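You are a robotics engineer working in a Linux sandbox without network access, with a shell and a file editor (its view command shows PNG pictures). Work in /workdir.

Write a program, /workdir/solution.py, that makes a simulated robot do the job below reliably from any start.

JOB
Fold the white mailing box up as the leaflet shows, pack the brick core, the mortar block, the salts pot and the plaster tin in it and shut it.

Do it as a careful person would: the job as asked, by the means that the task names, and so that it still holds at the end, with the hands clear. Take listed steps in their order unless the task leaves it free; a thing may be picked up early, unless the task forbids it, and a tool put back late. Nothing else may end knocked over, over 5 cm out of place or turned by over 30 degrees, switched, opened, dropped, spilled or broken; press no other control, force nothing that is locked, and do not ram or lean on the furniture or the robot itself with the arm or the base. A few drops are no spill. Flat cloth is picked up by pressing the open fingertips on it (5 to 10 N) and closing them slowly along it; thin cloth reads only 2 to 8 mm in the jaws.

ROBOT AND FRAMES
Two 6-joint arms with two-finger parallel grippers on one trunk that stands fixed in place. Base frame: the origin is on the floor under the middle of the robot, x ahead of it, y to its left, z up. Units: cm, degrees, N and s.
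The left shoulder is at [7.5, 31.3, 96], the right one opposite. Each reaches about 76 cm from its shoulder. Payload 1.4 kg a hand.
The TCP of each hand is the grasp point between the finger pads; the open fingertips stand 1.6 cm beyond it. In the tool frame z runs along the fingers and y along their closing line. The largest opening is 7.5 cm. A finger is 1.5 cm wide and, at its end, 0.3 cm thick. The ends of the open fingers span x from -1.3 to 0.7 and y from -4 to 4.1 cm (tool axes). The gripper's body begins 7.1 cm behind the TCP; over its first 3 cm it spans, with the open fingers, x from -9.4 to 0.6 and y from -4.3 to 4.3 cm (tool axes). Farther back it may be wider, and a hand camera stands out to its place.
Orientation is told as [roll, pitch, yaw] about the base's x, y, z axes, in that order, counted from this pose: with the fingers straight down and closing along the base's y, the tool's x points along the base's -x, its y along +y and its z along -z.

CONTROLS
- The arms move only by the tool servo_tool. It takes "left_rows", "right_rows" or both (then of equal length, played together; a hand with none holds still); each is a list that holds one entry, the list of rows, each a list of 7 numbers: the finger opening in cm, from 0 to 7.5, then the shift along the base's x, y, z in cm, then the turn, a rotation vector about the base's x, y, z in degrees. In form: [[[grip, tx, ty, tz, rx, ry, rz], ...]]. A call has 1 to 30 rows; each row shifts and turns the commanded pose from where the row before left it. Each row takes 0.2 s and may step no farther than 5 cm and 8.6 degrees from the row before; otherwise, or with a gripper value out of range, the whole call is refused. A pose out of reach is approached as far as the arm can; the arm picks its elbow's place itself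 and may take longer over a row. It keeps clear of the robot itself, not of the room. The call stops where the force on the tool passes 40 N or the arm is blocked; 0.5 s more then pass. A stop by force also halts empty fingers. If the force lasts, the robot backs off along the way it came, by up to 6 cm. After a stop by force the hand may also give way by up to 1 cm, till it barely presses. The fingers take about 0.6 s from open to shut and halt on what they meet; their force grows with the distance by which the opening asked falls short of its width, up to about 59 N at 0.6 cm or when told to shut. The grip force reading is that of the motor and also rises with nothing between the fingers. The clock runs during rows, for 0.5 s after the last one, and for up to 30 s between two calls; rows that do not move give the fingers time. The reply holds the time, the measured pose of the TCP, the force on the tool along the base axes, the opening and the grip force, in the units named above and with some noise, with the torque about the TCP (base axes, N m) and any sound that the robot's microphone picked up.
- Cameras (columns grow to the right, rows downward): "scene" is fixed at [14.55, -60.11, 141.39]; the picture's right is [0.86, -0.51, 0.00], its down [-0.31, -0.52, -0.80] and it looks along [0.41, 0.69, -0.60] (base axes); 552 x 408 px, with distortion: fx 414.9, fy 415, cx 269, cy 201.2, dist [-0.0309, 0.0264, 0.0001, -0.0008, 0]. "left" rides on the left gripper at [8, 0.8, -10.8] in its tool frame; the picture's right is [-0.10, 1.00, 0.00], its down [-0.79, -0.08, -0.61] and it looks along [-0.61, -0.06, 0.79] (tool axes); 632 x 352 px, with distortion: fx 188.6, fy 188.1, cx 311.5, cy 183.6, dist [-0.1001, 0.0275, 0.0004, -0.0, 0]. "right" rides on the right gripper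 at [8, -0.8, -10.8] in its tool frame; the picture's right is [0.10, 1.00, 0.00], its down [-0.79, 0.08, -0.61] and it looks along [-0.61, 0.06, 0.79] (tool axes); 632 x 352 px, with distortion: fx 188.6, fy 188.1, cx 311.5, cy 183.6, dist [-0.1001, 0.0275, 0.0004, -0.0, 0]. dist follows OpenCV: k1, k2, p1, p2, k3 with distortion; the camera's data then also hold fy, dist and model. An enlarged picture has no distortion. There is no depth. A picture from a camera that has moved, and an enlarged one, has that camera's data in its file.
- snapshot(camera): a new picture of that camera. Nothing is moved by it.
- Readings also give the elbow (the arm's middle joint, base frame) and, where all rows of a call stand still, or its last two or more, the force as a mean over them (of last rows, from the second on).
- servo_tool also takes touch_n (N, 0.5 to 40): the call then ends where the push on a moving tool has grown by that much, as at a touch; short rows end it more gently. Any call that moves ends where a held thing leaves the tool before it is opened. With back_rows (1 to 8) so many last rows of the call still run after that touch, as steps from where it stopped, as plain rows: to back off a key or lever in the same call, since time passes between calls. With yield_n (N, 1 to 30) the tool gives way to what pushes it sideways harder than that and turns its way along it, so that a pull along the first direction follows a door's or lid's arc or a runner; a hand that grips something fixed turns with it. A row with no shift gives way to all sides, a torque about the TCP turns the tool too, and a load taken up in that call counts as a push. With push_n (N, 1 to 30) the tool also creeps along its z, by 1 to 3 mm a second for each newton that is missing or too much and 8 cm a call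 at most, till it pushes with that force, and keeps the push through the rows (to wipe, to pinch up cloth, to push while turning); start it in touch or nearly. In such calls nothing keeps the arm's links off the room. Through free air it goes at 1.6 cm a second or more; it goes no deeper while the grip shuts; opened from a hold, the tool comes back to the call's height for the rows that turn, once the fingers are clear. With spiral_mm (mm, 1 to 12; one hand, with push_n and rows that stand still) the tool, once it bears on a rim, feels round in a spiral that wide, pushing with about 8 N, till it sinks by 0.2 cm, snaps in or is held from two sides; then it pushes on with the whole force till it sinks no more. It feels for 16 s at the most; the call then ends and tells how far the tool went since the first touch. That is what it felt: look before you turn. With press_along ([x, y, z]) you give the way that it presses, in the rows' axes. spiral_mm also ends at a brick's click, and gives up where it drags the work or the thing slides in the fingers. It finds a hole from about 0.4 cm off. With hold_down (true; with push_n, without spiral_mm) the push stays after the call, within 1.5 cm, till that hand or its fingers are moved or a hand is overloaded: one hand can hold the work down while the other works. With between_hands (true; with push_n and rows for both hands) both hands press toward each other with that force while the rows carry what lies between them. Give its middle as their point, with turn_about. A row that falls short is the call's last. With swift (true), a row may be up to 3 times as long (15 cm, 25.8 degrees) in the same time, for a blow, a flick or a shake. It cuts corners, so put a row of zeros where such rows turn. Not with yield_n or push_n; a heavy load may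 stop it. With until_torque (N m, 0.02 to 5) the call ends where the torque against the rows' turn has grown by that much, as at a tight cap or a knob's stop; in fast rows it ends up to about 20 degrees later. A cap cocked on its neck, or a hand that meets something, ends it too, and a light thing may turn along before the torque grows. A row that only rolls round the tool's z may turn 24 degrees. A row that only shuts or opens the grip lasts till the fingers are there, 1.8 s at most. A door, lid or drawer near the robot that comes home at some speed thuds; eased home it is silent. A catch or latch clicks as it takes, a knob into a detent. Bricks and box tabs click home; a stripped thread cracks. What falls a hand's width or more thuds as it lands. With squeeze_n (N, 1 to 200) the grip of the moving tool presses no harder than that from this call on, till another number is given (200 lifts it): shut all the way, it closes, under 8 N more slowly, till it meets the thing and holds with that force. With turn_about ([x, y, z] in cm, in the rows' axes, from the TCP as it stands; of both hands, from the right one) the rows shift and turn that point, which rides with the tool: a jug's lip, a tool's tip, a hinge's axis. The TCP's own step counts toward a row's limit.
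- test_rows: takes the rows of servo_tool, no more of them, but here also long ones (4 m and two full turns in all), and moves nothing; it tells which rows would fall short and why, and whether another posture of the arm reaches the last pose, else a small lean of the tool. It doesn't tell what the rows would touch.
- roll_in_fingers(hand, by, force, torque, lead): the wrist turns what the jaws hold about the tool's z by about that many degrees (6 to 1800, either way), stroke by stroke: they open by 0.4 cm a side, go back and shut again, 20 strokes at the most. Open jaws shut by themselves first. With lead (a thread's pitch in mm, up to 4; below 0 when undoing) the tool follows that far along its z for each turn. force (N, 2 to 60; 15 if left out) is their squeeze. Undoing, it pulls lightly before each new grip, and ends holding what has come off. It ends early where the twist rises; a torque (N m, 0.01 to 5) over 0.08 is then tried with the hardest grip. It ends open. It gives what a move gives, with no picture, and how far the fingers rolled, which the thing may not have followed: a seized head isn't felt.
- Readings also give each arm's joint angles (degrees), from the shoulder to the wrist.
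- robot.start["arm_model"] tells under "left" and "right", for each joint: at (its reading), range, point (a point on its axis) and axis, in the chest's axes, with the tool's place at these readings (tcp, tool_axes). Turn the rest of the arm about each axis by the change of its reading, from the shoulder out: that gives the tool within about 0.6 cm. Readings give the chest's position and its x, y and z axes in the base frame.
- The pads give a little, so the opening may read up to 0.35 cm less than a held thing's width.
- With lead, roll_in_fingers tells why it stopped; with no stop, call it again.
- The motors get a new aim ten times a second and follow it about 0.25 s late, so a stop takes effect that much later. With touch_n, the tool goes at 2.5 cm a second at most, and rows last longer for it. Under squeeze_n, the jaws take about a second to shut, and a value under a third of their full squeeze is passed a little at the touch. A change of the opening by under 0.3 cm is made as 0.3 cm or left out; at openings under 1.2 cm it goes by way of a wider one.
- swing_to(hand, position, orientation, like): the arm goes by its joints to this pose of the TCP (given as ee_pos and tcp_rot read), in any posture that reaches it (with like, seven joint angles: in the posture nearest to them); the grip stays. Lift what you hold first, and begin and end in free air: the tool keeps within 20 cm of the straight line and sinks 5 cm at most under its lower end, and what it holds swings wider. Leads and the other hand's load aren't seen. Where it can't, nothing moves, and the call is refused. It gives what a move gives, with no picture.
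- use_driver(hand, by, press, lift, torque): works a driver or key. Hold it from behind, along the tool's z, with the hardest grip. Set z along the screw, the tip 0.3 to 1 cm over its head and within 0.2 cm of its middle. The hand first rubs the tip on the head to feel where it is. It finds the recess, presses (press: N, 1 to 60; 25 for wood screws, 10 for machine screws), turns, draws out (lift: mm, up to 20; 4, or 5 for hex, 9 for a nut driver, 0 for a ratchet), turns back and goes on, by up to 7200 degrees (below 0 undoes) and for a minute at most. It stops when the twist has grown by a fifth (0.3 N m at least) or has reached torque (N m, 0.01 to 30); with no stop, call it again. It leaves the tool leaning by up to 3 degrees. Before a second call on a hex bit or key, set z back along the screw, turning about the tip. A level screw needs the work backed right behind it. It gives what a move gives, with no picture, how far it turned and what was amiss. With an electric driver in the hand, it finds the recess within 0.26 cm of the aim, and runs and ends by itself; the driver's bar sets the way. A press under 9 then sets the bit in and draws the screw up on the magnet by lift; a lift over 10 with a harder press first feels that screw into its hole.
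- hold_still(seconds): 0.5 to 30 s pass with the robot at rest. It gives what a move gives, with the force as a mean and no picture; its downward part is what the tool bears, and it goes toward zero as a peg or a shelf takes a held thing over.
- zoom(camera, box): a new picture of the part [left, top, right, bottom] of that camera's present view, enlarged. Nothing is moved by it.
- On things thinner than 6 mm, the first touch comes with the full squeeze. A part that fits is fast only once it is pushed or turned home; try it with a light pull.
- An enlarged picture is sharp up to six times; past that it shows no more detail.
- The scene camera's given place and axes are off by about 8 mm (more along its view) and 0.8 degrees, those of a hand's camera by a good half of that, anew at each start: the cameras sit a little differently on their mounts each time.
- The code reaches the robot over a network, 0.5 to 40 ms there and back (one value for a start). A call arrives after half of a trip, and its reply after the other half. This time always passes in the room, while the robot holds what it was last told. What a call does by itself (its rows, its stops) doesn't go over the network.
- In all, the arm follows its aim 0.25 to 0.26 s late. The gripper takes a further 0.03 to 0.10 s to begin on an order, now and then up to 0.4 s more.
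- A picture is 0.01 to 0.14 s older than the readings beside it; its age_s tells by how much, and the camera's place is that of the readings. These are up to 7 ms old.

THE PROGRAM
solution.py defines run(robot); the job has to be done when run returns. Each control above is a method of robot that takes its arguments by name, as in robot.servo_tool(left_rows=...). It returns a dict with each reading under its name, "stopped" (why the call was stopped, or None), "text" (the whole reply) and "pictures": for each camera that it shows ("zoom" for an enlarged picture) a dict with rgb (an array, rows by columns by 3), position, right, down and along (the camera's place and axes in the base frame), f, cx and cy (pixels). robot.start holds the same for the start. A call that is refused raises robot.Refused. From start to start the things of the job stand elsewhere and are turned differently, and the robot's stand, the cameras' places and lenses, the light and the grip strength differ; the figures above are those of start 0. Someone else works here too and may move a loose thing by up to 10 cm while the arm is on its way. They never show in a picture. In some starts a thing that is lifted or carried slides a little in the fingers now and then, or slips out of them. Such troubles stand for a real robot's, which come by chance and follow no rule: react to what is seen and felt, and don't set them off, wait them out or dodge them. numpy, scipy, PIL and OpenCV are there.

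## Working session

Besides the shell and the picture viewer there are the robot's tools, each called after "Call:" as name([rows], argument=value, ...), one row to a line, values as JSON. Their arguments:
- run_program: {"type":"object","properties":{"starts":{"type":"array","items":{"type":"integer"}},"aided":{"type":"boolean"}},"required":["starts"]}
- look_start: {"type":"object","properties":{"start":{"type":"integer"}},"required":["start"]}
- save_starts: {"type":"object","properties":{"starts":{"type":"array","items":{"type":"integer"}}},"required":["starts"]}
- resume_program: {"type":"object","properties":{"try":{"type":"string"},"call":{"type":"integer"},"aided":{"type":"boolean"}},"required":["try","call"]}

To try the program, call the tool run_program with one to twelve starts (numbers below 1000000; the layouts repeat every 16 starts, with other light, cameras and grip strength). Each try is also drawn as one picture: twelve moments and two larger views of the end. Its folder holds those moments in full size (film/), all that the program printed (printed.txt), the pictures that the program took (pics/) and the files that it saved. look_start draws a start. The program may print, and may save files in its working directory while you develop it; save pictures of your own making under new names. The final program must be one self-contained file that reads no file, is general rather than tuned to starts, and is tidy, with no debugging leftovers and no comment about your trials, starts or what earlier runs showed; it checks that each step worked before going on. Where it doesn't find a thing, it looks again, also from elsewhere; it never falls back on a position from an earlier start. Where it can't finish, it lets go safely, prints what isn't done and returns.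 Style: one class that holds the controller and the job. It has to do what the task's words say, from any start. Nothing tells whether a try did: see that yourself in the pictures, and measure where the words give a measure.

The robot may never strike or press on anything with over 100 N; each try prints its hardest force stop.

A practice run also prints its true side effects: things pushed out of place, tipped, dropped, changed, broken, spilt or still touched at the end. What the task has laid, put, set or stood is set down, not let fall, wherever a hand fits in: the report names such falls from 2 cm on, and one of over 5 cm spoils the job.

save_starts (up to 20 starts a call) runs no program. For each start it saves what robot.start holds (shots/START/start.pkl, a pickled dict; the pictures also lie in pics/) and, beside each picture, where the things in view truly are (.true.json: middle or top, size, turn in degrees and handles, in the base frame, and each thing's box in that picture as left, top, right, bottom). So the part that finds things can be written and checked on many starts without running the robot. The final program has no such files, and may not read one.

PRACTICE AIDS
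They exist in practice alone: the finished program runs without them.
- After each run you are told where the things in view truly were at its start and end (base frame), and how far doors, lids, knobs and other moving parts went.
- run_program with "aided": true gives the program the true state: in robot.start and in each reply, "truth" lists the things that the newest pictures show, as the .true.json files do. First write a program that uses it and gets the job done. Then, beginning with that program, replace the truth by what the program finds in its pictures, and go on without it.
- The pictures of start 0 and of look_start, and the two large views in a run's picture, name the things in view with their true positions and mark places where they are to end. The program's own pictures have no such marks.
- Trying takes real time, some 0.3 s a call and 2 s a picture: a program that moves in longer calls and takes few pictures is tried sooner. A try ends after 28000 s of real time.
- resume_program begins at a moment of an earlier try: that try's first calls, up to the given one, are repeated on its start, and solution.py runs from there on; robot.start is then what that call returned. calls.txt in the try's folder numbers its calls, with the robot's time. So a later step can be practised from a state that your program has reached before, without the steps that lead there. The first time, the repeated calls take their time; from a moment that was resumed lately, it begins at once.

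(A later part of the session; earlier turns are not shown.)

```bash
cd /workdir && wc -l src/*.py && cat src/a_head.py
```

```text
   409 src/a_head.py
   412 src/b_ctrl.py
   374 src/c_see.py
   400 src/d_ways.py
   487 src/e_job.py
   131 src/z_dev.py
  2213 total
"""Folds the white mailing box, packs the four samples in it and shuts it.

One model holds the flat-pack box (a tree of hinged panels) and the errors of
both arms and all cameras. It is fitted to the card's outline in the pictures
after every step. Each step is a family of hand paths, from which a search
picks the one that keeps farthest from all limits and obstacles.

Units are cm, degrees and N. On the flat card, u runs across the side walls
and v towards the lid.
"""
import re
from collections import Counter, namedtuple
from contextlib import contextmanager, suppress

import cv2
import numpy as np
from scipy.ndimage import map_coordinates
from scipy.spatial.transform import Rotation

HANDS = ("left", "right")
CAMERAS = ("scene",) + HANDS
OTHER = {"left": "right", "right": "left"}
X, Y, UP = np.eye(3)
NONE = np.zeros(3)
TABLE = 74.0


# ---------------------------------------------------------------- geometry

def vec(*parts):
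    return np.stack(np.broadcast_arrays(*parts), -1).astype(float)


def times(amount, direction):
    return np.asarray(amount, float)[..., None] * direction


def dot(a, b):
    return np.einsum("...i,...i->...", a, b)


def length(v):
    return np.sqrt(dot(v, v))


def unit(v):
    return v / (length(v)[..., None] + 1e-12)


def sin(angle):
    return np.sin(np.radians(angle))


def cos(angle):
    return np.cos(np.radians(angle))


def atan(y, x):
    return np.degrees(np.arctan2(y, x))


def turn(axis, angle=1.0):
    """Rotation matrices for the rotation vectors axis * angle."""
    w = np.radians(times(angle, np.asarray(axis, float)))
    return Rotation.from_rotvec(w.reshape(-1, 3)).as_matrix().reshape(w.shape + (3,))


def rotvec(R):
    w = Rotation.from_matrix(R.reshape(-1, 3, 3)).as_rotvec()
    return np.degrees(w).reshape(R.shape[:-1])


def apply(R, v):
    return np.einsum("...ij,...j->...i", R, v)


def inverse(R):
    return np.swapaxes(R, -1, -2)


def axes(x, y, z):
    return np.stack(np.broadcast_arrays(x, y, z), -1)


# ---------------------------------------------------------------- the arms

DOWN = np.diag([-1.0, 1.0, -1.0])
MOUNT = {"left": np.array([6.0, 30.0, 96.0]), "right": np.array([6.0, -30.0, 96.0])}
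SHOULDER, UPPER, FORE, CRANK, WRIST, HAND, OFFSET = 2.0, 26.4, 25.23, 13.77, 7.37, 16.65, 4.4
LOWEST = np.array([-148.0, -88.0, 27.0, -88.0, -88.0, -118.0])
HIGHEST = np.array([148.0, 118.0, 175.0, 88.0, 88.0, 118.0])
SERVO_GIVE = np.degrees(0.01 / np.array([80, 80, 80, 10, 10, 10]))  # degrees per N cm
LINK_GIVE = np.array([0, 0.0007, 0.0014, 0.004, 0.0055, 0])
FRICTION = np.array([0.3, 0.78, 0.55, 0.45, 0.5, 0.4])  # how far a joint trails its aim
TIP = 1.6
OPEN = 7.5


def arm_links(hand, q):
    """Origins and axes of upper arm, forearm, wrist and tool, and the joints' points and axes."""
    swing, lift, elbow, pitch, yaw, roll = np.moveaxis(q, -1, 0)
    out = vec(cos(swing), sin(swing), 0)
    side = np.cross(UP, out)
    upper, fore, wrist, across = (
        times(sin(a), out) + times(cos(a), UP)
        for a in (lift, lift + elbow - CRANK, lift + elbow + pitch, lift + elbow + pitch - 90))
    at_shoulder = MOUNT[hand] + SHOULDER * out
    at_elbow = at_shoulder + UPPER * upper
    at_wrist = at_elbow + FORE * fore
    at_hand = at_wrist + WRIST * wrist
    z = times(cos(yaw), wrist) + times(sin(yaw), side)
    x = times(-cos(roll), across) + times(sin(roll), np.cross(across, z))
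    origins = np.stack([at_shoulder, at_elbow, at_wrist, at_hand + HAND * z + OFFSET * x], -2)
    frames = [axes(a, side, np.cross(a, side)) for a in (upper, fore, wrist)]
    frames = np.stack(frames + [axes(x, np.cross(z, x), z)], -3)
    points = np.stack([MOUNT[hand] + 0 * out, at_shoulder, at_elbow, at_wrist, at_hand, at_hand], -2)
    return origins, frames, points, np.stack([UP + 0 * out, side, side, side, across, z], -2)


def tool_pose(hand, q):
    origins, frames = arm_links(hand, q)[:2]
    return origins[..., 3, :], frames[..., 3, :, :]


def arm_joints(hand, p, R):
    """Joint angles for a tool pose. Beyond reach, the elbow angle runs past straight."""
    x, z = R[..., 0], R[..., 2]
    at_hand = p - HAND * z - OFFSET * x - MOUNT[hand]
    swing = atan(at_hand[..., 1], at_hand[..., 0])
    out = vec(cos(swing), sin(swing), 0)
    lean = atan(dot(z, out), -z[..., 2])
    yaw = np.degrees(np.arcsin(np.clip(dot(z, np.cross(UP, out)), -1, 1)))
    across = times(cos(lean), out) + times(sin(lean), UP)
    roll = atan(dot(x, np.cross(across, z)), -dot(x, across))
    ahead = dot(at_hand, out) - SHOULDER - WRIST * sin(lean)
    above = at_hand[..., 2] + WRIST * cos(lean)
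    span = np.hypot(ahead, above)
    bend = np.degrees(np.arccos(np.clip((span ** 2 - UPPER ** 2 - FORE ** 2) / (2 * UPPER * FORE), -1, 1)))
    lift = atan(ahead, above) - atan(FORE * sin(bend), UPPER + FORE * cos(bend))
    elbow = bend + CRANK - 3 * np.maximum(span - UPPER - FORE, 0)
    return vec(swing, lift, elbow, 180 - lean - lift - elbow, yaw, roll)


def joint_load(hand, q, force):
    """Joint torques with which the fingertips push with this force."""
    origins, frames, points, hinges = arm_links(hand, q)
    tip = origins[..., 3, :] + TIP * frames[..., 3, :, 2]
    return dot(np.cross(hinges, tip[..., None, :] - points), force[..., None, :])


def own_weight(hand, q):
    """Torques that the arm's weight puts on its joints 2 to 5, in about N m."""
    origins, _, points, hinges = arm_links(hand, q)
    ends = np.concatenate([points[..., 1:5, :], origins[..., 3:, :]], -2)
    centres = (ends[..., :-1, :] + ends[..., 1:, :]) / 2
    masses = np.triu(np.tile([0.14, 0.1, 0.08, 0.07], (4, 1)))
    levers = masses @ centres - masses.sum(1)[:, None] * points[..., 1:5, :]
    return dot(np.cross(levers, -UP), hinges[..., 1:5, :])


def trunk_room(points):
    """How far points are from the robot's platform and trunk."""
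    x, y, z = np.moveaxis(points, -1, 0)
    beyond = np.array([[x - 16.1, np.maximum(z - 88, 79.5 - z)], [x - 9, np.abs(y) - 9]])
    return (np.hypot(*np.maximum(beyond, 0).swapaxes(0, 1)) + np.minimum(beyond.max(1), 0)).min(0)


def arm_balls():
    """Balls that fill the arm: link, x, y, z, radius and the way that they move as the jaws open."""
    rods = [(0, (6, 0, 0), (26, 0, 0), 4.6, 4), (1, (1, 0, 6), (26, 0, -1), 3.7, 7),
            (2, (1.7, 0, -2.3), (7.2, 0, 6.6), 3.5, 3), (2, (0, -1.8, 0.4), (0, 1.8, 0.4), 3.4, 2),
            (3, (-4.4, 0, -17), (-4.4, 0, -11), 3.0, 3), (3, (4, 0, -11.5), (9.3, 0, -11.9), 1.9, 3)]
    rods += [(3, (x, -4.8, -8.2), (x, 4.8, -8.2), 1.5, 5) for x in (-8.2, -4.4, -0.6)]
    balls = [(link, *at, r, 0) for link, a, b, r, n in rods for at in np.linspace(a, b, n)]
    slices = [(-5.8, -8.4, 1.2, 4), (-4, -5.4, 0.9, 4), (-2.6, -4.0, 0.62, 4), (-1.4, -3.0, 0.42, 4),
              (-0.3, -2.1, 0.28, 3), (0.6, -1.35, 0.2, 3), (1.45, -0.5, 0.15, 2)]
    balls += [(3, x, jaw * r, z, r, jaw) for z, heel, r, n in slices
              for x in np.linspace(0.65 - r, heel, n) for jaw in (1, -1)]
    return np.array(balls)


BALLS = arm_balls()
LINK, RADIUS = BALLS[:, 0].astype(int), BALLS[:, 4]
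FROM_TIP = np.where(LINK == 3, np.minimum(TIP - BALLS[:, 3], 14), 14)
CAMERA_BALLS = (LINK == 3) & (BALLS[:, 1] > 3)
BULK = (RADIUS > 0.8) | (FROM_TIP < 0.5)

# A pose of one hand, the force that it is to push with, its speed in cm a
# row, the state of the box with the panels that the fingers may touch, a
# direction in which it doesn't matter where the fingertips come to lie,
# whether the pose stays where it is if the box is moved, and whether the
# other hand is away by then.
Way = namedtuple("Way", "p R gap force step box touch loose fixed alone",
                 defaults=(0.0, NONE, 3.0, None, (), NONE, False, False))
MOST_LAG = 9.3  # a hand that trails its command by more counts as blocked
FIRM = 32.0  # a force reading that keeps well under the one at which the robot stops
GENTLE, FULL = 15, 200  # limits to the jaws' squeeze


# ---------------------------------------------------------------- the box

HALF = 0.14  # of the card's thickness
Panel = namedtuple("Panel", "parent hinge outward outline")


def box_panels():
    def whole(half):
        return half + [(-u, v) for u, v in half[::-1]]

    panels = {
        "base": Panel(None, (0, 0), (0, 1), whole([(10.15, -7.67), (10.15, 7.67)])),
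        "front": Panel("base", (0, -7.67), (0, -1), whole([(10.25, -13.15), (10.25, -7.67)])),
        "top": Panel("front", (0, -13.15), (0, -1), whole([(9.83, -13.78), (9.85, -13.15)])),
        "inner": Panel("top", (0, -13.78), (0, -1), whole(
            [(3.85, -19.1), (4.1, -19.4), (7.1, -19.4), (7.35, -19.1), (9.55, -19.1), (9.83, -13.78)])),
        "back": Panel("base", (0, 7.67), (0, 1), whole([(10.15, 7.67), (10.15, 13.17)])),
        "lid": Panel("back", (0, 13.17), (0, 1), whole([(9.77, 13.17), (9.77, 27.46)])),
        "flap": Panel("lid", (0, 27.46), (0, 1), whole([(9.2, 27.46), (8.05, 32.25)])),
    }
    for tag, s in (("+", 1), ("-", -1)):
        wall = [(10.15, -7.4), (15.62, -7.4), (15.62, 7.3), (10.15, 7.3)]
        ear = [(10.5, 7.3), (15.41, 7.3), (15.41, 11.3), (14.42, 13.3), (10.5, 13.3)]
        wing = [(9.77, 13.8), (10.6, 14), (11.5, 14.55), (12.5, 15.65), (13.5, 17.15),
                (14.35, 18.95), (14.35, 25.05), (9.77, 26.85)]
        panels["side" + tag] = Panel("base", (10.15 * s, 0), (s, 0), [(u * s, v) for u, v in wall])
        panels["wing" + tag] = Panel("lid", (9.77 * s, 22), (s, 0), [(u * s, v) for u, v in wing])
        for end, t in (("front", -1), ("back", 1)):
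            panels[end + " ear" + tag] = Panel("side" + tag, (12.95 * s, 7.3 * t), (0, t),
                                               [(u * s, v * t) for u, v in ear])
    return panels


PANELS = box_panels()
NAMES = list(PANELS)
CARD = range(len(NAMES))
# The state of the box: x, y, z, two small tilts, its heading and then each crease's angle.
POSE = [0, 1, 5]
CREASE = {name: 6 + k for k, name in enumerate(NAMES)}
EARS = {side: [name for name in NAMES if PANELS[name].parent == side] for side in ("side+", "side-")}
LOCKED = {"front": 90, "top": 84, "inner": 96, "side+": 90, "side-": 90, "front ear+": 90, "front ear-": 90}  # by the tabs


def box_frames(box):
    """Axes and origin of each panel: they map a point of the flat card into the room."""
    placed = {None: (turn(UP, box[5]) @ turn([box[3], box[4], 0]), box[:3])}
    for name, panel in PANELS.items():
        R, origin = placed[panel.parent]
        hinge = np.array([*panel.hinge, 0])
        fold = turn(np.cross([*panel.outward, 0], UP), box[CREASE[name]])
        placed[name] = R @ fold, origin + R @ (hinge - fold @ hinge)
    return np.array([placed[n][0] for n in NAMES]), np.array([placed[n][1] for n in NAMES])


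def card_tables():
    """Points along all edges and creases, a map of the flat card, and which crease moves which panel."""
    points, outward, owner = [], [], []
    chart = np.full((600, 400), -1, np.int16)
    for k, panel in enumerate(PANELS.values()):
        corners = np.array(panel.outline)
        cv2.fillPoly(chart, [np.int32(np.round((corners + (20, 24)) * 10))], k)
        for a, b in zip(corners, np.roll(corners, -1, 0)):
            if panel.parent and ((a + b) / 2 - panel.hinge) @ panel.outward < 0.01:
                continue
            normal = unit(np.cross([*(b - a), 0], UP))
            normal *= np.sign(normal[:2] @ (a + b - 2 * corners.mean(0)))
            count = int(length(b - a) / 0.45)
            for i in range(count):
                points.append([*(a + (b - a) * (i + 0.5) / count), 0])
                outward.append(normal)
                owner.append(k)
    moves = np.eye(len(NAMES), dtype=bool)
    for k, name in enumerate(NAMES):
        if PANELS[name].parent:
            moves[k] |= moves[NAMES.index(PANELS[name].parent)]
    return np.array(points), np.array(outward), np.array(owner), chart, moves


def panel_at(points):
    """The panel under each point of the flat card, or -1."""
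    at = np.clip((points[..., :2] + (20.05, 24.05)) * 10, 0, (399, 599)).astype(int)
    return CHART[at[..., 1], at[..., 0]]


def edges_of(box):
    """Points on all edges of the box in this state."""
    R, origin = box_frames(box)
    return apply(R[EDGE_OWNER], EDGE_POINTS) + origin[EDGE_OWNER]


EDGE_POINTS, EDGE_OUTWARD, EDGE_OWNER, CHART, MOVES = card_tables()
FLUTED = np.abs(EDGE_OUTWARD[:, 0]) > 0.4  # edges that are cut across the flutes look brown
FLUTED &= panel_at(EDGE_POINTS + 0.3 * EDGE_OUTWARD) < 0
BOUNDS = {k: (np.array([*np.min(PANELS[NAMES[k]].outline, 0), -HALF]),
              np.array([*np.max(PANELS[NAMES[k]].outline, 0), HALF])) for k in CARD}

# The samples' widths and heights, and places for them on the box's floor.
SIZES = {"brick core": (4.4, 2.9), "mortar block": (4.0, 2.8), "salts pot": (4.4, 3.0), "plaster tin": (5.2, 2.6)}
SQUARE = ("mortar block",)
# Their tops' brightness, red over blue and lack of green, as logarithms against the table's.
COLOURS = {"brick core": (0.1, 0.59, 0.17), "mortar block": (0.65, -0.14, -0.08),
           "salts pot": (0.35, -0.8, 0.06), "plaster tin": (0.8, -0.29, -0.02)}
LEAFLET = 15.2, 21.2, 26.2  # a top corner of it: behind, beside and above the middle of its foot
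SPOTS = np.array([(-5.8, 3.0), (-2.2, -1.8), (2.2, 3.0), (5.8, -1.8)])

# The estimated state. Of an arm: joint offsets, its mount, the sag of its links, its camera's mount.
ARM = {"left": slice(0, 22), "right": slice(22, 44)}
SCENE, BOX = slice(44, 50), slice(50, 56 + len(NAMES))
ARM_MEAN = [0] * 10 + [-0.6, 0] + [0.06, 0.2, 0.6, 0.9] + [0] * 6
ARM_SPREAD = [2.5] * 6 + [0.5] * 6 + [0.15, 0.25, 0.6, 0.6] + [0.35] * 3 + [0.5] * 3


# ---------------------------------------------------------------- cameras

COARSE = 4  # pixels to a ray

# Points on the card's edges, the way off the card and cm a pixel there, their panels, whether the
# tint rises and whether it falls along that way, and how far before and behind the point it does.
Outline = namedtuple("Outline", "points away size owner rise fall half")

# A state, its covariance and, by panel, how many points of the outline were and weren't found where it puts them.
Belief = namedtuple("Belief", "state spread hits misses")


def project(picture, position, R, points):
    """Pixels of points for a camera at this pose. Points far off its axis get a pixel outside."""
    local = (points - position) @ R
    ahead = local[..., 2] > 0.42 * length(local)
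    depth = np.where(ahead, local[..., 2], 1e3)
    x, y = local[..., 0] / depth, local[..., 1] / depth
    k1, k2, p1, p2, k3 = picture.get("dist", np.zeros(5))
    r2 = x * x + y * y
    scale = 1 + r2 * (k1 + r2 * (k2 + r2 * k3))
    column = picture["cx"] + picture["f"] * (x * scale + 2 * p1 * x * y + p2 * (r2 + 2 * x * x))
    row = picture["cy"] + picture.get("fy", picture["f"]) * (y * scale + p1 * (r2 + 2 * y * y) + 2 * p2 * x * y)
    return np.where(ahead[..., None], vec(column, row), -1e4)


def sample(image, pixels):
    return map_coordinates(image, [pixels[..., 1], pixels[..., 0]], order=1, cval=np.nan)


def sample_all(image, pixels):
    return np.stack([sample(image[..., i], pixels) for i in range(3)], -1)


def stated_pose(picture):
    R = axes(picture["right"], picture["down"], picture["along"])
    return np.asarray(picture["position"], float), Rotation.from_matrix(R).as_matrix()


def shake(picture):
    """How far a camera may be off the model in one picture: more on an arm that pushes or is stretched out."""
    stretched = max(40 - picture["joints"][picture["camera"]][2], 0) if picture["camera"] in HANDS else 0
    return (picture["shake"] + stretched) * np.array([0.07] * 3 + [0.15] * 3)


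def cast(frames, eye, rays, panels=CARD):
    """How far each ray goes till it meets one of these panels."""
    nearest = np.full(rays.shape[:-1], np.inf)
    for k in panels:
        start, along = (eye - frames[1][k]) @ frames[0][k], rays @ frames[0][k]
        far = -start[2] / (along[..., 2] + 1e-12)
        hit = (panel_at(start + times(far, along)) == k) & (far > 0) & (far < nearest)
        nearest[hit] = far[hit]
    return nearest


def landing(eye, rays):
    """Where rays meet the plane of the table."""
    return eye + times((eye[2] - TABLE) / np.maximum(-rays[..., 2], 1e-3), rays)


def grid(*spans):
    """All points with these coordinates."""
    return vec(*np.meshgrid(*spans)).reshape(-1, len(spans))


def moved_by(name):
    return MOVES[:, NAMES.index(name)]


def amiss(belief, panels, share):
    """Whether too much of these panels' outline isn't where a belief puts it."""
    return belief.misses[panels].sum() > max(8, share * belief.hits[panels].sum())


def unease(slack):
    """Below 1 while there is room to spare, and rising steeply when there is none."""
    short = np.minimum(slack, 0)
    return np.exp(-np.maximum(slack, 0)) - short + short ** 2 / 2


def slid(box, shift, angle):
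    """The rotation and the offset that take points along as the box is shifted and turned on the table."""
    R = turn(UP, angle)
    return R, box[:3] + shift - apply(R, box[:3])


# A way to do a step: its cost, its hands with their families and settings, and how the box is slid first.
Plan = namedtuple("Plan", "cost roles settings slide")


class Setback(Exception):
    """A step went wrong in a way that a new look and a new try may mend."""


class Unfinished(Exception):
    """The job can't be finished."""
```

```bash
cd /workdir && cat src/b_ctrl.py
```

```text
class BoxPacker:
    """Moves the arms, keeps track of the box and does the job."""

    def __init__(self, robot):
        self.robot = robot
        self.reading = robot.start
        self.random = np.random.default_rng(0)
        self.state = np.zeros(BOX.stop)
        self.state[:44] = ARM_MEAN * 2
        self.state[BOX][:3] = 45, 0, TABLE + HALF
        self.spread = np.diag(np.square(ARM_SPREAD * 2 + [0.8] * 6 + [0.01] * (6 + len(NAMES))))
        self.aim, self.lead, self.now, self.camera_mount = {}, {}, {}, {}
        self.retreat = {hand: [] for hand in HANDS}
        self.held = {hand: None for hand in HANDS}
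        self.places, self.headings, self.packed = {}, {}, {}
        self.leaflet, self.table_hues = (np.eye(3), 100 * X), {camera: [] for camera in CAMERAS}
        self.nearest, self.load = 0.0, None
        self.clicks = 0
        self.tries, self.passed, self.plans = Counter(), set(), {}
        self.elbow_room, self.tried, self.shunned = 0.0, [], []
        for hand in HANDS:
            p, R = self.read_pose(hand)
            eye, view = stated_pose(robot.start["pictures"][hand])
            self.camera_mount[hand] = R.T @ (eye - p), R.T @ view
            self.take_up(hand, p, R)

    # ------------------------------------------------------------ arm model

    def read_pose(self, hand):
        R = Rotation.from_euler("xyz", self.reading[hand + "_tcp_rot"], degrees=True).as_matrix()
        return np.array(self.reading[hand + "_ee_pos"], float), R @ DOWN

    def read_joints(self, hand):
        return arm_joints(hand, *self.read_pose(hand))

    def joint_error(self, hand, q, errors):
        sag = np.zeros(np.broadcast_shapes(q.shape, errors[..., :6].shape))
        sag[..., 1:5] = errors[..., 12:16] * own_weight(hand, q)
        return errors[..., :6] + sag

    def true_links(self, hand, q, errors=None):
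        """Where the links really are when the joints read q."""
        errors = self.state[ARM[hand]] if errors is None else errors
        origins, frames = arm_links(hand, q + self.joint_error(hand, q, errors))[:2]
        tilt = turn(errors[..., None, 9:12])
        return apply(tilt, origins - MOUNT[hand]) + MOUNT[hand] + errors[..., None, 6:9], tilt @ frames

    def true_pose(self, hand, q=None, errors=None):
        origins, frames = self.true_links(hand, self.read_joints(hand) if q is None else q, errors)
        return origins[..., 3, :], frames[..., 3, :, :]

    def joints_for(self, hand, p, R, force=NONE):
        """The readings at which the tool truly has this pose, and the aim that adds the force."""
        errors = self.state[ARM[hand]]
        untilt = turn(-errors[9:12])
        q = arm_joints(hand, apply(untilt, p - errors[6:9] - MOUNT[hand]) + MOUNT[hand], untilt @ R)
        load = joint_load(hand, q, force)
        q = q - self.joint_error(hand, q - errors[:6], errors) + LINK_GIVE * load
        return q, q + SERVO_GIVE * load

    @staticmethod
    def balls(links, gap, which=slice(None)):
        origins, frames = links[:2]
        local = BALLS[which, 1:4] + times(times(gap, BALLS[which, 5] / 2), Y)
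        return origins[..., LINK[which], :] + apply(frames[..., LINK[which], :, :], local)

    # ------------------------------------------------------------ moving

    def call(self, control, **arguments):
        """Use one of the robot's controls, keep its readings and count the tabs that are heard to click home."""
        reply = getattr(self.robot, control)(**arguments)
        self.clicks += reply["text"].count("click")
        if "left_ee_pos" in reply:
            self.reading = reply
        return reply

    def take_up(self, hand, p, R):
        """Start counting from this commanded pose."""
        self.aim[hand] = p, R
        self.lead[hand] = np.zeros(6)
        gap = min(self.reading[hand + "_finger_gap"], OPEN)
        self.now[hand] = Way(*self.true_pose(hand, arm_joints(hand, p, R)), gap)
        self.retreat[hand] = []

    def play_rows(self, aims, **options):
        """Play (joint aim, opening) rows for one or both hands. Tells what went wrong, if anything."""
        rows, poses = {hand: [] for hand in aims}, {hand: [self.aim[hand]] for hand in aims}
        for i in range(max(map(len, aims.values()))):
            steps = {}
            for hand, wanted in aims.items():
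                q, gap = wanted[min(i, len(wanted) - 1)]
                (p0, R0), (p1, R1) = poses[hand][-1], tool_pose(hand, q)
                steps[hand] = float(np.clip(gap, 0, OPEN)), p1 - p0, rotvec(R1 @ R0.T)
            parts = int(max(max(length(d) / 4.95, length(w) / 8.55) for _, d, w in steps.values())) + 1
            for hand, (gap, d, w) in steps.items():
                p, R = poses[hand][-1]
                rows[hand] += [[gap, *(d / parts).tolist(), *(w / parts).tolist()]] * parts
                poses[hand] += [(p + t * d, turn(w, t) @ R) for t in np.arange(1, parts + 1) / parts]
        for first in range(0, len(rows[hand]), 30):
            self.call("servo_tool", **{hand + "_rows": [each[first:first + 30]] for hand, each in rows.items()}, **options)
            if self.reading["stopped"]:
                self.aim = {hand: self.read_pose(hand) for hand in HANDS}
                return self.reading["stopped"]
            short = re.search(r"\(row (\d+): ([^;)]*)", self.reading["text"])
            last = first + (int(short[1]) if short else 30)
            self.aim.update({hand: each[min(last, len(each) - 1)] for hand, each in poses.items()})
            if short:
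                return short[2]
        return None

    def send(self, aims, **options):
        meant = {hand: [(arm_joints(hand, *self.aim[hand]), self.now[hand].gap)] for hand in HANDS}
        trouble = self.play_rows(aims, **options)
        for _ in range(3):
            if trouble and "left the tool" in trouble and not any(self.held.values()):
                trouble = self.play_rows({**meant, **{hand: rows[-1:] for hand, rows in aims.items()}}, **options)
        if trouble:
            self.elbow_room += 0.8 * ("other arm" in trouble)
            self.recover()
            raise Setback(trouble)

    def recover(self):
        """After a stop the commanded poses are in doubt: stop pushing, let go, rise clear and set them anew."""
        self.held = {hand: name if name in SIZES and self.holds(hand) else None for hand, name in self.held.items()}
        gaps = {hand: 0 if self.held[hand] else OPEN if self.reading[hand + "_finger_gap"] > 0.5 else 2.5 for hand in HANDS}
        self.play_rows({hand: [(self.read_joints(hand), gaps[hand])] * 3 for hand in HANDS})
        for hand in sorted(HANDS, key=lambda hand: -self.read_pose(hand)[0][2]):
            p, R = self.read_pose(hand)
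            back = unit(UP - R[:, 2]) * np.clip(TABLE + 16 - p[2], 0, 8)
            self.play_rows({hand: [(arm_joints(hand, p + t * back, R), gaps[hand]) for t in (0.25, 0.5, 0.75, 1)]})
            p, R = self.read_pose(hand)
            try:
                angles = Rotation.from_matrix(R @ DOWN).as_euler("xyz", degrees=True)
                self.call("swing_to", hand=hand, position=p.tolist(), orientation=angles.tolist(),
                          like=list(self.reading[hand + "_joint angles"]))
                self.take_up(hand, p, R)
            except self.robot.Refused:
                self.take_up(hand, *self.aim[hand])
            self.now[hand] = self.now[hand]._replace(gap=gaps[hand])

    def holds(self, hand):
        return self.reading[hand + "_finger_gap"] > 2

    def with_lead(self, hand, q, aim, gaps):
        """Rows whose aims run ahead of the joints by what friction holds them back."""
        rows = []
        for change, target, gap in zip(np.diff(q, axis=0), aim[1:], gaps[1:]):
            self.lead[hand] = np.clip(self.lead[hand] + 3 * change, -FRICTION, FRICTION)
            rows.append((target + self.lead[hand], gap))
        return rows

    def follow(self, paths, **options):
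        """Take each hand through its ways on straight lines."""
        aims = {}
        for hand, ways in paths.items():
            dense = [self.now[hand]]
            for b in ways:
                a = dense[-1]
                w = rotvec(b.R @ a.R.T)
                count = int(max(length(b.p - a.p) / b.step, length(w) / min(2.5 * b.step + 1.5, 7),
                                length(b.force - a.force) / 3, abs(b.gap - a.gap) / (1.2 * b.step))) + 1
                dense += [Way(a.p + t * (b.p - a.p), turn(w, t) @ a.R, a.gap + t * (b.gap - a.gap),
                              a.force + t * (b.force - a.force)) for t in np.arange(1, count + 1) / count]
            p, R, gaps, force = (np.array([way[i] for way in dense]) for i in range(4))
            aims[hand] = self.with_lead(hand, *self.joints_for(hand, p, R, force), gaps)
            self.now[hand] = ways[-1]
        self.send(aims, **options)

    def miss(self, hand):
        """How far the fingertips are from where they were sent."""
        way, q = self.now[hand], self.read_joints(hand)
        p, R = self.true_pose(hand, q - LINK_GIVE * joint_load(hand, q, way.force))
        return p + TIP * R[:, 2] - way.p - TIP * way.R[:, 2]

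    def felt(self, hand):
        """The force with which the fingertips push, from how far the joints trail their aims."""
        q = self.read_joints(hand)
        trail = (arm_joints(hand, *self.aim[hand]) - self.lead[hand] - q) / FRICTION
        per_newton = joint_load(hand, q, np.eye(3)) * SERVO_GIVE / FRICTION
        return np.linalg.lstsq(per_newton.T, trail, rcond=None)[0]

    def bearable(self, hand, way):
        """The way with as much of its force as the hand can give from where it is."""
        shares = np.linspace(1, 0.3, 15)
        aims = self.joints_for(hand, way.p, way.R, times(shares, way.force))[1]
        lag = length(tool_pose(hand, aims)[0] - self.read_pose(hand)[0])
        return way._replace(force=way.force * shares[np.argmin(np.maximum(lag, MOST_LAG))])

    def settle(self, hand, tolerance=0.12):
        """In free air, nudge the joints that friction has left short."""
        way = self.now[hand]
        q = self.joints_for(hand, way.p, way.R)[0]
        for _ in range(4):
            if length(self.miss(hand)) < tolerance:
                return
            reading = self.read_joints(hand)
            error, strain = q - reading, arm_joints(hand, *self.aim[hand]) - reading
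            push = np.sign(error) * np.clip(strain * np.sign(error), 0.8 * FRICTION, 1.8 * FRICTION)
            self.lead[hand] = np.where(np.abs(error) > 0.06, push, 0.5 * strain)
            self.send({hand: [(q + self.lead[hand], way.gap)] * 2})

    def travel(self, hand, way):
        """Go to a pose in free air, by the joints and round whatever is in the way."""
        if not self.held[hand] and self.reading[hand + "_finger_gap"] > self.now[hand].gap + 0.18 and self.reading[hand + "_grip_force"] > 15:
            self.note("snagged", hand, self.reading[hand + "_finger_gap"], self.reading[hand + "_grip_force"])
            self.withdraw(hand)
        start = self.joints_for(hand, self.now[hand].p, self.now[hand].R)[0]
        goal = self.joints_for(hand, way.p, way.R)[0]
        gaps = self.now[hand].gap, way.gap
        t = np.linspace(0, 1, 20)

        def route(bends, t):
            bulges = np.stack([np.sin(np.pi * t) ** 0.8 * (1 - t), np.sin(np.pi * t) ** 0.8 * t], -1)
            return start + times(t, goal - start) + 2 * np.nan_to_num(bulges) @ bends

        def cost(a):
            bends = np.stack(list(a.values()), -1).reshape(-1, 2, 6)
            q = route(bends, t)
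            strain, balls = self.strain(hand, q, q, np.interp(t, (0, 1), gaps), [way._replace(box=None, touch=())])
            excess = sum(np.maximum(part - np.interp(t, (0, 0.2, 0.8, 1), (part[0, 0], 0, 0, part[0, -1])), 0)
                         for part in (strain, self.crowding(balls, self.present_balls(OTHER[hand]))))
            return excess.max(1) + 0.002 * length(bends).sum(1)

        ranges = {(i, j): (-r, r) for i in range(2) for j, r in enumerate((25, 35, 35, 40, 40, 30))}
        best = {name: np.zeros(1) for name in ranges}
        if cost(best)[0] > 0.45:
            shrunk = self.random.normal(size=(150, 12)) * np.linspace(0, 15, 150)[:, None]
            worst, best = self.search(cost, ranges, 150, seeds=shrunk)
            if worst > 1.6:
                raise Setback("no free way for the %s hand" % hand)
        bends = np.reshape(list(best.values()), (2, 6))
        fine = np.linspace(0, 1, 60)
        p, R = tool_pose(hand, route(bends, fine))
        rows = np.maximum(length(np.diff(p, axis=0)) / 4.2, length(rotvec(R[1:] @ inverse(R[:-1]))) / 7.5)
        done = np.append(0, np.cumsum(rows + 1e-6))
        count = int(done[-1]) + 1
        marks = np.append(np.arange(count) / count, 1 - np.array([0.45, 0.15, 0]) / count) * done[-1]
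        t = np.interp(marks, done, fine)
        q = route(bends, t)
        self.now[hand] = way
        self.send({hand: self.with_lead(hand, q, q, np.interp(t, (0, 1), gaps))},
                  squeeze_n=GENTLE if self.held[hand] in SIZES else FULL)

    # ------------------------------------------------------------ planning

    @property
    def box(self):
        return self.state[BOX]

    def folded(self, **angles):
        """The state of the box with some creases at other angles."""
        box = self.box.copy()
        for name, angle in angles.items():
            box[CREASE[name]] = angle
        return box

    def present_balls(self, hand):
        way = self.now[hand]
        q, aim = self.joints_for(hand, way.p, way.R, way.force)
        return np.stack([self.balls(links, way.gap, BULK)
                         for links in (self.true_links(hand, q), arm_links(hand, aim))])[:, None, None]

    def crowding(self, a, b):
        """How close the arms come, truly and as the controller sees them."""
        a, b = a.astype(np.float32), b.astype(np.float32)
        square = dot(a, a)[..., :, None] + dot(b, b)[..., None, :] - 2 * a @ inverse(b)
        radius = RADIUS[BULK].astype(np.float32)
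        gap = (np.sqrt(np.abs(square)) - radius - radius[:, None]).min((0, -2, -1)) - self.elbow_room
        return unease((gap - 1.2) / 1.2) + 3 * np.clip(1.6 - gap, 0, 2)

    def samples(self):
        """The middle of each sample whose place is known."""
        inside = {name: self.on_card("base", *spot) + 1.4 * UP for name, spot in self.packed.items()}
        return {**self.places, **inside}

    def leaflet_room(self, points):
        """How far points are from the leaflet, which leans back from its foot."""
        behind, aside, height = np.moveaxis((points - self.leaflet[1]) @ self.leaflet[0], -1, 0)
        lean, width, top = LEAFLET
        beyond = np.array([lean / top * height - behind - 0.5, np.abs(aside) - width - 0.5, height - top])
        return np.sqrt((np.maximum(beyond, 0) ** 2).sum(0)) + np.minimum(beyond.max(0), 0)

    def strain(self, hand, q, aim, gap, ways, slide=None):
        """For each candidate and way, how near the arm comes to its limits and to the things."""
        balls = self.balls(self.true_links(hand, q), gap)
        commanded = arm_links(hand, aim)
        aimed = self.balls(commanded, gap, BULK)
        radius = RADIUS + 2.8 * (FROM_TIP < 1) * (self.held[hand] in SIZES)
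        margin, scale = 0.15 + 0.05 * FROM_TIP, 0.25 + 0.05 * FROM_TIP
        z = balls[..., 2]
        play = np.minimum(np.minimum(aim, q) - LOWEST, HIGHEST - np.maximum(aim, q)).min(-1)
        total = unease(play / 4 - 0.3) + 4 * np.clip(1.5 - play, 0, 3)
        total += unease((MOST_LAG - length(commanded[0][..., 3, :] - tool_pose(hand, q)[0])) / 1.5)
        total += unease((trunk_room(aimed) - RADIUS[BULK]).min(-1) / 1.2 - 1)
        total += unease(((z - TABLE - RADIUS - margin) / scale)[..., FROM_TIP > 1.5].min(-1))
        total += unease(((self.leaflet_room(balls) - radius - margin) / scale).min(-1) - 0.5)
        for name, place in self.samples().items():
            beside = np.maximum(length(balls[..., :2] - place[:2]) - 2.6, 0)
            room = (np.hypot(beside, np.maximum(z - place[2] - 1.5, 0)) - radius - margin) / scale
            total += unease(room.min(-1)) * [name not in way.touch for way in ways]
        near = LINK > 0
        points = balls[..., near, :]
        if slide:
            points = (points - slide[1][:, None, None]) @ slide[0][:, None]
        for i, way in enumerate(ways):
            column = slice(None) if len(ways) == 1 else slice(i, i + 1)
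            R, origin = box_frames(self.box if way.box is None else way.box)
            slack = 9.0
            for k in CARD:
                low, high = BOUNDS[k]
                if R[k][2, 2] > 0.995 and origin[k][2] < TABLE + 1:
                    continue
                local = (points[:, column] - origin[k]) @ R[k]
                room = (length(local - np.clip(local, low, high)) - (radius + margin)[near]) / scale[near]
                if NAMES[k] in way.touch:
                    room = room[..., FROM_TIP[near] > 5 + (NAMES[k] in ("top", "inner", "front"))]
                slack = np.minimum(slack, room.min(-1))
            total[:, column] += unease(slack)
        return total, np.stack([balls[..., BULK, :], aimed])

    def judge(self, hand, ways, count, slide=None):
        p, R, gap, force = (np.stack([np.broadcast_to(way[i], (count,) + shape) for way in ways], 1)
                            for i, shape in enumerate([(3,), (3, 3), (), (3,)]))
        if slide:
            fixed = np.array([[way.fixed] for way in ways])
            turned, offset = np.where(fixed[..., None], np.eye(3), slide[0][:, None]), slide[1][:, None] * ~fixed
            p, R, force = apply(turned, p) + offset, turned @ R, apply(turned, force)
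        strain, balls = self.strain(hand, *self.joints_for(hand, p, R, force), gap, ways, slide)
        return strain.max(1), balls

    def card_strain(self, box, slide):
        """How near the card comes to the robot and the leaflet, and how far it would push the loose samples."""
        points = edges_of(box)[::3] @ inverse(slide[0]) + slide[1][:, None]
        total = unease(2 * trunk_room(points).min(-1) - 2) + unease(2 * self.leaflet_room(points).min(-1))
        for place in self.places.values():
            total += 0.5 * unease(length(points - place).min(-1) - 2.6)
        return total

    def shove(self, shift, angle):
        """How far the card would push into the room round the loose samples as the box is shifted and turned."""
        edges, around = edges_of(self.box), turn(UP, np.arange(0, 360, 15)) @ X
        extent = (edges[edges[:, 2] < TABLE + 3.3] @ around.T).max(0)
        shares = np.linspace(0, 1, 9)[:, None]
        R, offset = slid(self.box, times(shares, shift), shares * angle)
        apart = [(apply(inverse(R), place - offset) @ around.T - extent).max(-1) for place in self.places.values()]
        return sum(np.maximum(np.minimum(each[0], 3.6) - each.min(0), 0) for each in apart)

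    def search(self, cost, ranges, count, rounds=5, seeds=(), finest=0.27):
        """The cheapest setting of some parameters, by sampling ever closer round the best ones."""
        def costs_of(settings):
            parts = np.array_split(settings, -(-len(settings) // 100))
            return np.concatenate([cost(dict(zip(ranges, part.T))) for part in parts])

        low, high = np.array(list(ranges.values()), float).T
        tried = self.random.uniform(low, high, (count, len(low)))
        tried[:len(seeds)] = np.reshape(seeds, (-1, len(low)))
        costs = costs_of(tried)
        for i in range(rounds - 1):
            keep = np.argsort(costs)[:max(4, int(24 * 0.1 ** (i / (rounds - 2))))]
            parents = tried[self.random.choice(keep, count)]
            scatter = (high - low) * 0.16 * finest ** (i / (rounds - 2))
            fresh = np.clip(parents + self.random.normal(size=parents.shape) * scatter, low, high)
            tried = np.vstack([tried[keep], fresh])
            costs = np.append(costs[keep], costs_of(fresh))
        return costs.min(), dict(zip(ranges, tried[costs.argmin()]))

    def choose(self, roles, may_slide=False, like=None, count=200):
        """The best plan for {hand: (build, ranges)}. build(settings) gives the ways and a dislike for them."""
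        def own(settings, owner):
            return {name: value for (whose, name), value in settings.items() if whose == owner}

        def cost(settings):
            size = len(next(iter(settings.values())))
            total, balls, boxes, moving, slide = 0, [], [self.box], [], None
            if may_slide:
                a = own(settings, "box")
                shift = vec(a["x"], a["y"], 0)
                slide = slid(self.box, shift, a["turn"])
                total = dot(shift, shift) / 200 + (a["turn"] / 35) ** 2 + 1.5 * self.shove(shift, a["turn"])
                total = total + self.card_strain(self.box, slid(self.box, shift / 2, a["turn"] / 2))
            apart = [np.mean([((settings[key] - old[key]) / (np.ptp(ranges[key]) + 1e-3)) ** 2 for key in old], 0)
                     for old in self.shunned if set(old) <= set(ranges)]
            if apart:
                total = total + 2 * np.exp(-np.min(apart, 0) / 0.03)
            for hand, (build, _) in roles.items():
                ways, dislike = build(own(settings, hand))
                if len(ways) > 18:
                    ways = ways[:4] + [ways[i] for i in np.linspace(5, len(ways) - 4, 12).round().astype(int)] + ways[-3:]
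                still = len(ways) < 5 and len(balls) > 0
                swept = [ways[-1]._replace(box=box) for box in moving[2:-2:2]] if still else []
                strain, filled = self.judge(hand, ways + swept, size, slide)
                total = total + strain + dislike
                balls.append(filled[:, :, [i for i, way in enumerate(ways) if not way.alone]])
                moving = [way.box for way in ways if way.box is not None]
                boxes += moving[::-3]
            if len(balls) == 2:
                worker, helper = balls
                if not still:
                    total = total + self.crowding(worker, helper).max(1)
                else:
                    total = total + np.maximum(self.crowding(worker, helper[:, :, -1:]).max(1),
                                               self.crowding(worker[:, :, -1:], helper).max(1))
            return total + np.max([self.card_strain(box, slide or slid(box, NONE, [0])) for box in boxes], 0)

        ranges = {(hand, name): span for hand, (_, spans) in roles.items() for name, span in spans.items()}
        if may_slide:
            ranges.update({("box", "x"): (max(self.nearest - self.box[0], -12), 12), ("box", "y"): (-14, 14),
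                           ("box", "turn"): (0, 0) if self.flat() else (-40, 40)})
        seeds = [[like.settings.get(hand, {}).get(name, 0) for hand, name in ranges]] if like else ()
        worst, best = self.search(cost, ranges, count, 9 if may_slide else 5, seeds)
        return Plan(worst, roles, {hand: own(best, hand) for hand in roles}, own(best, "box"))
```

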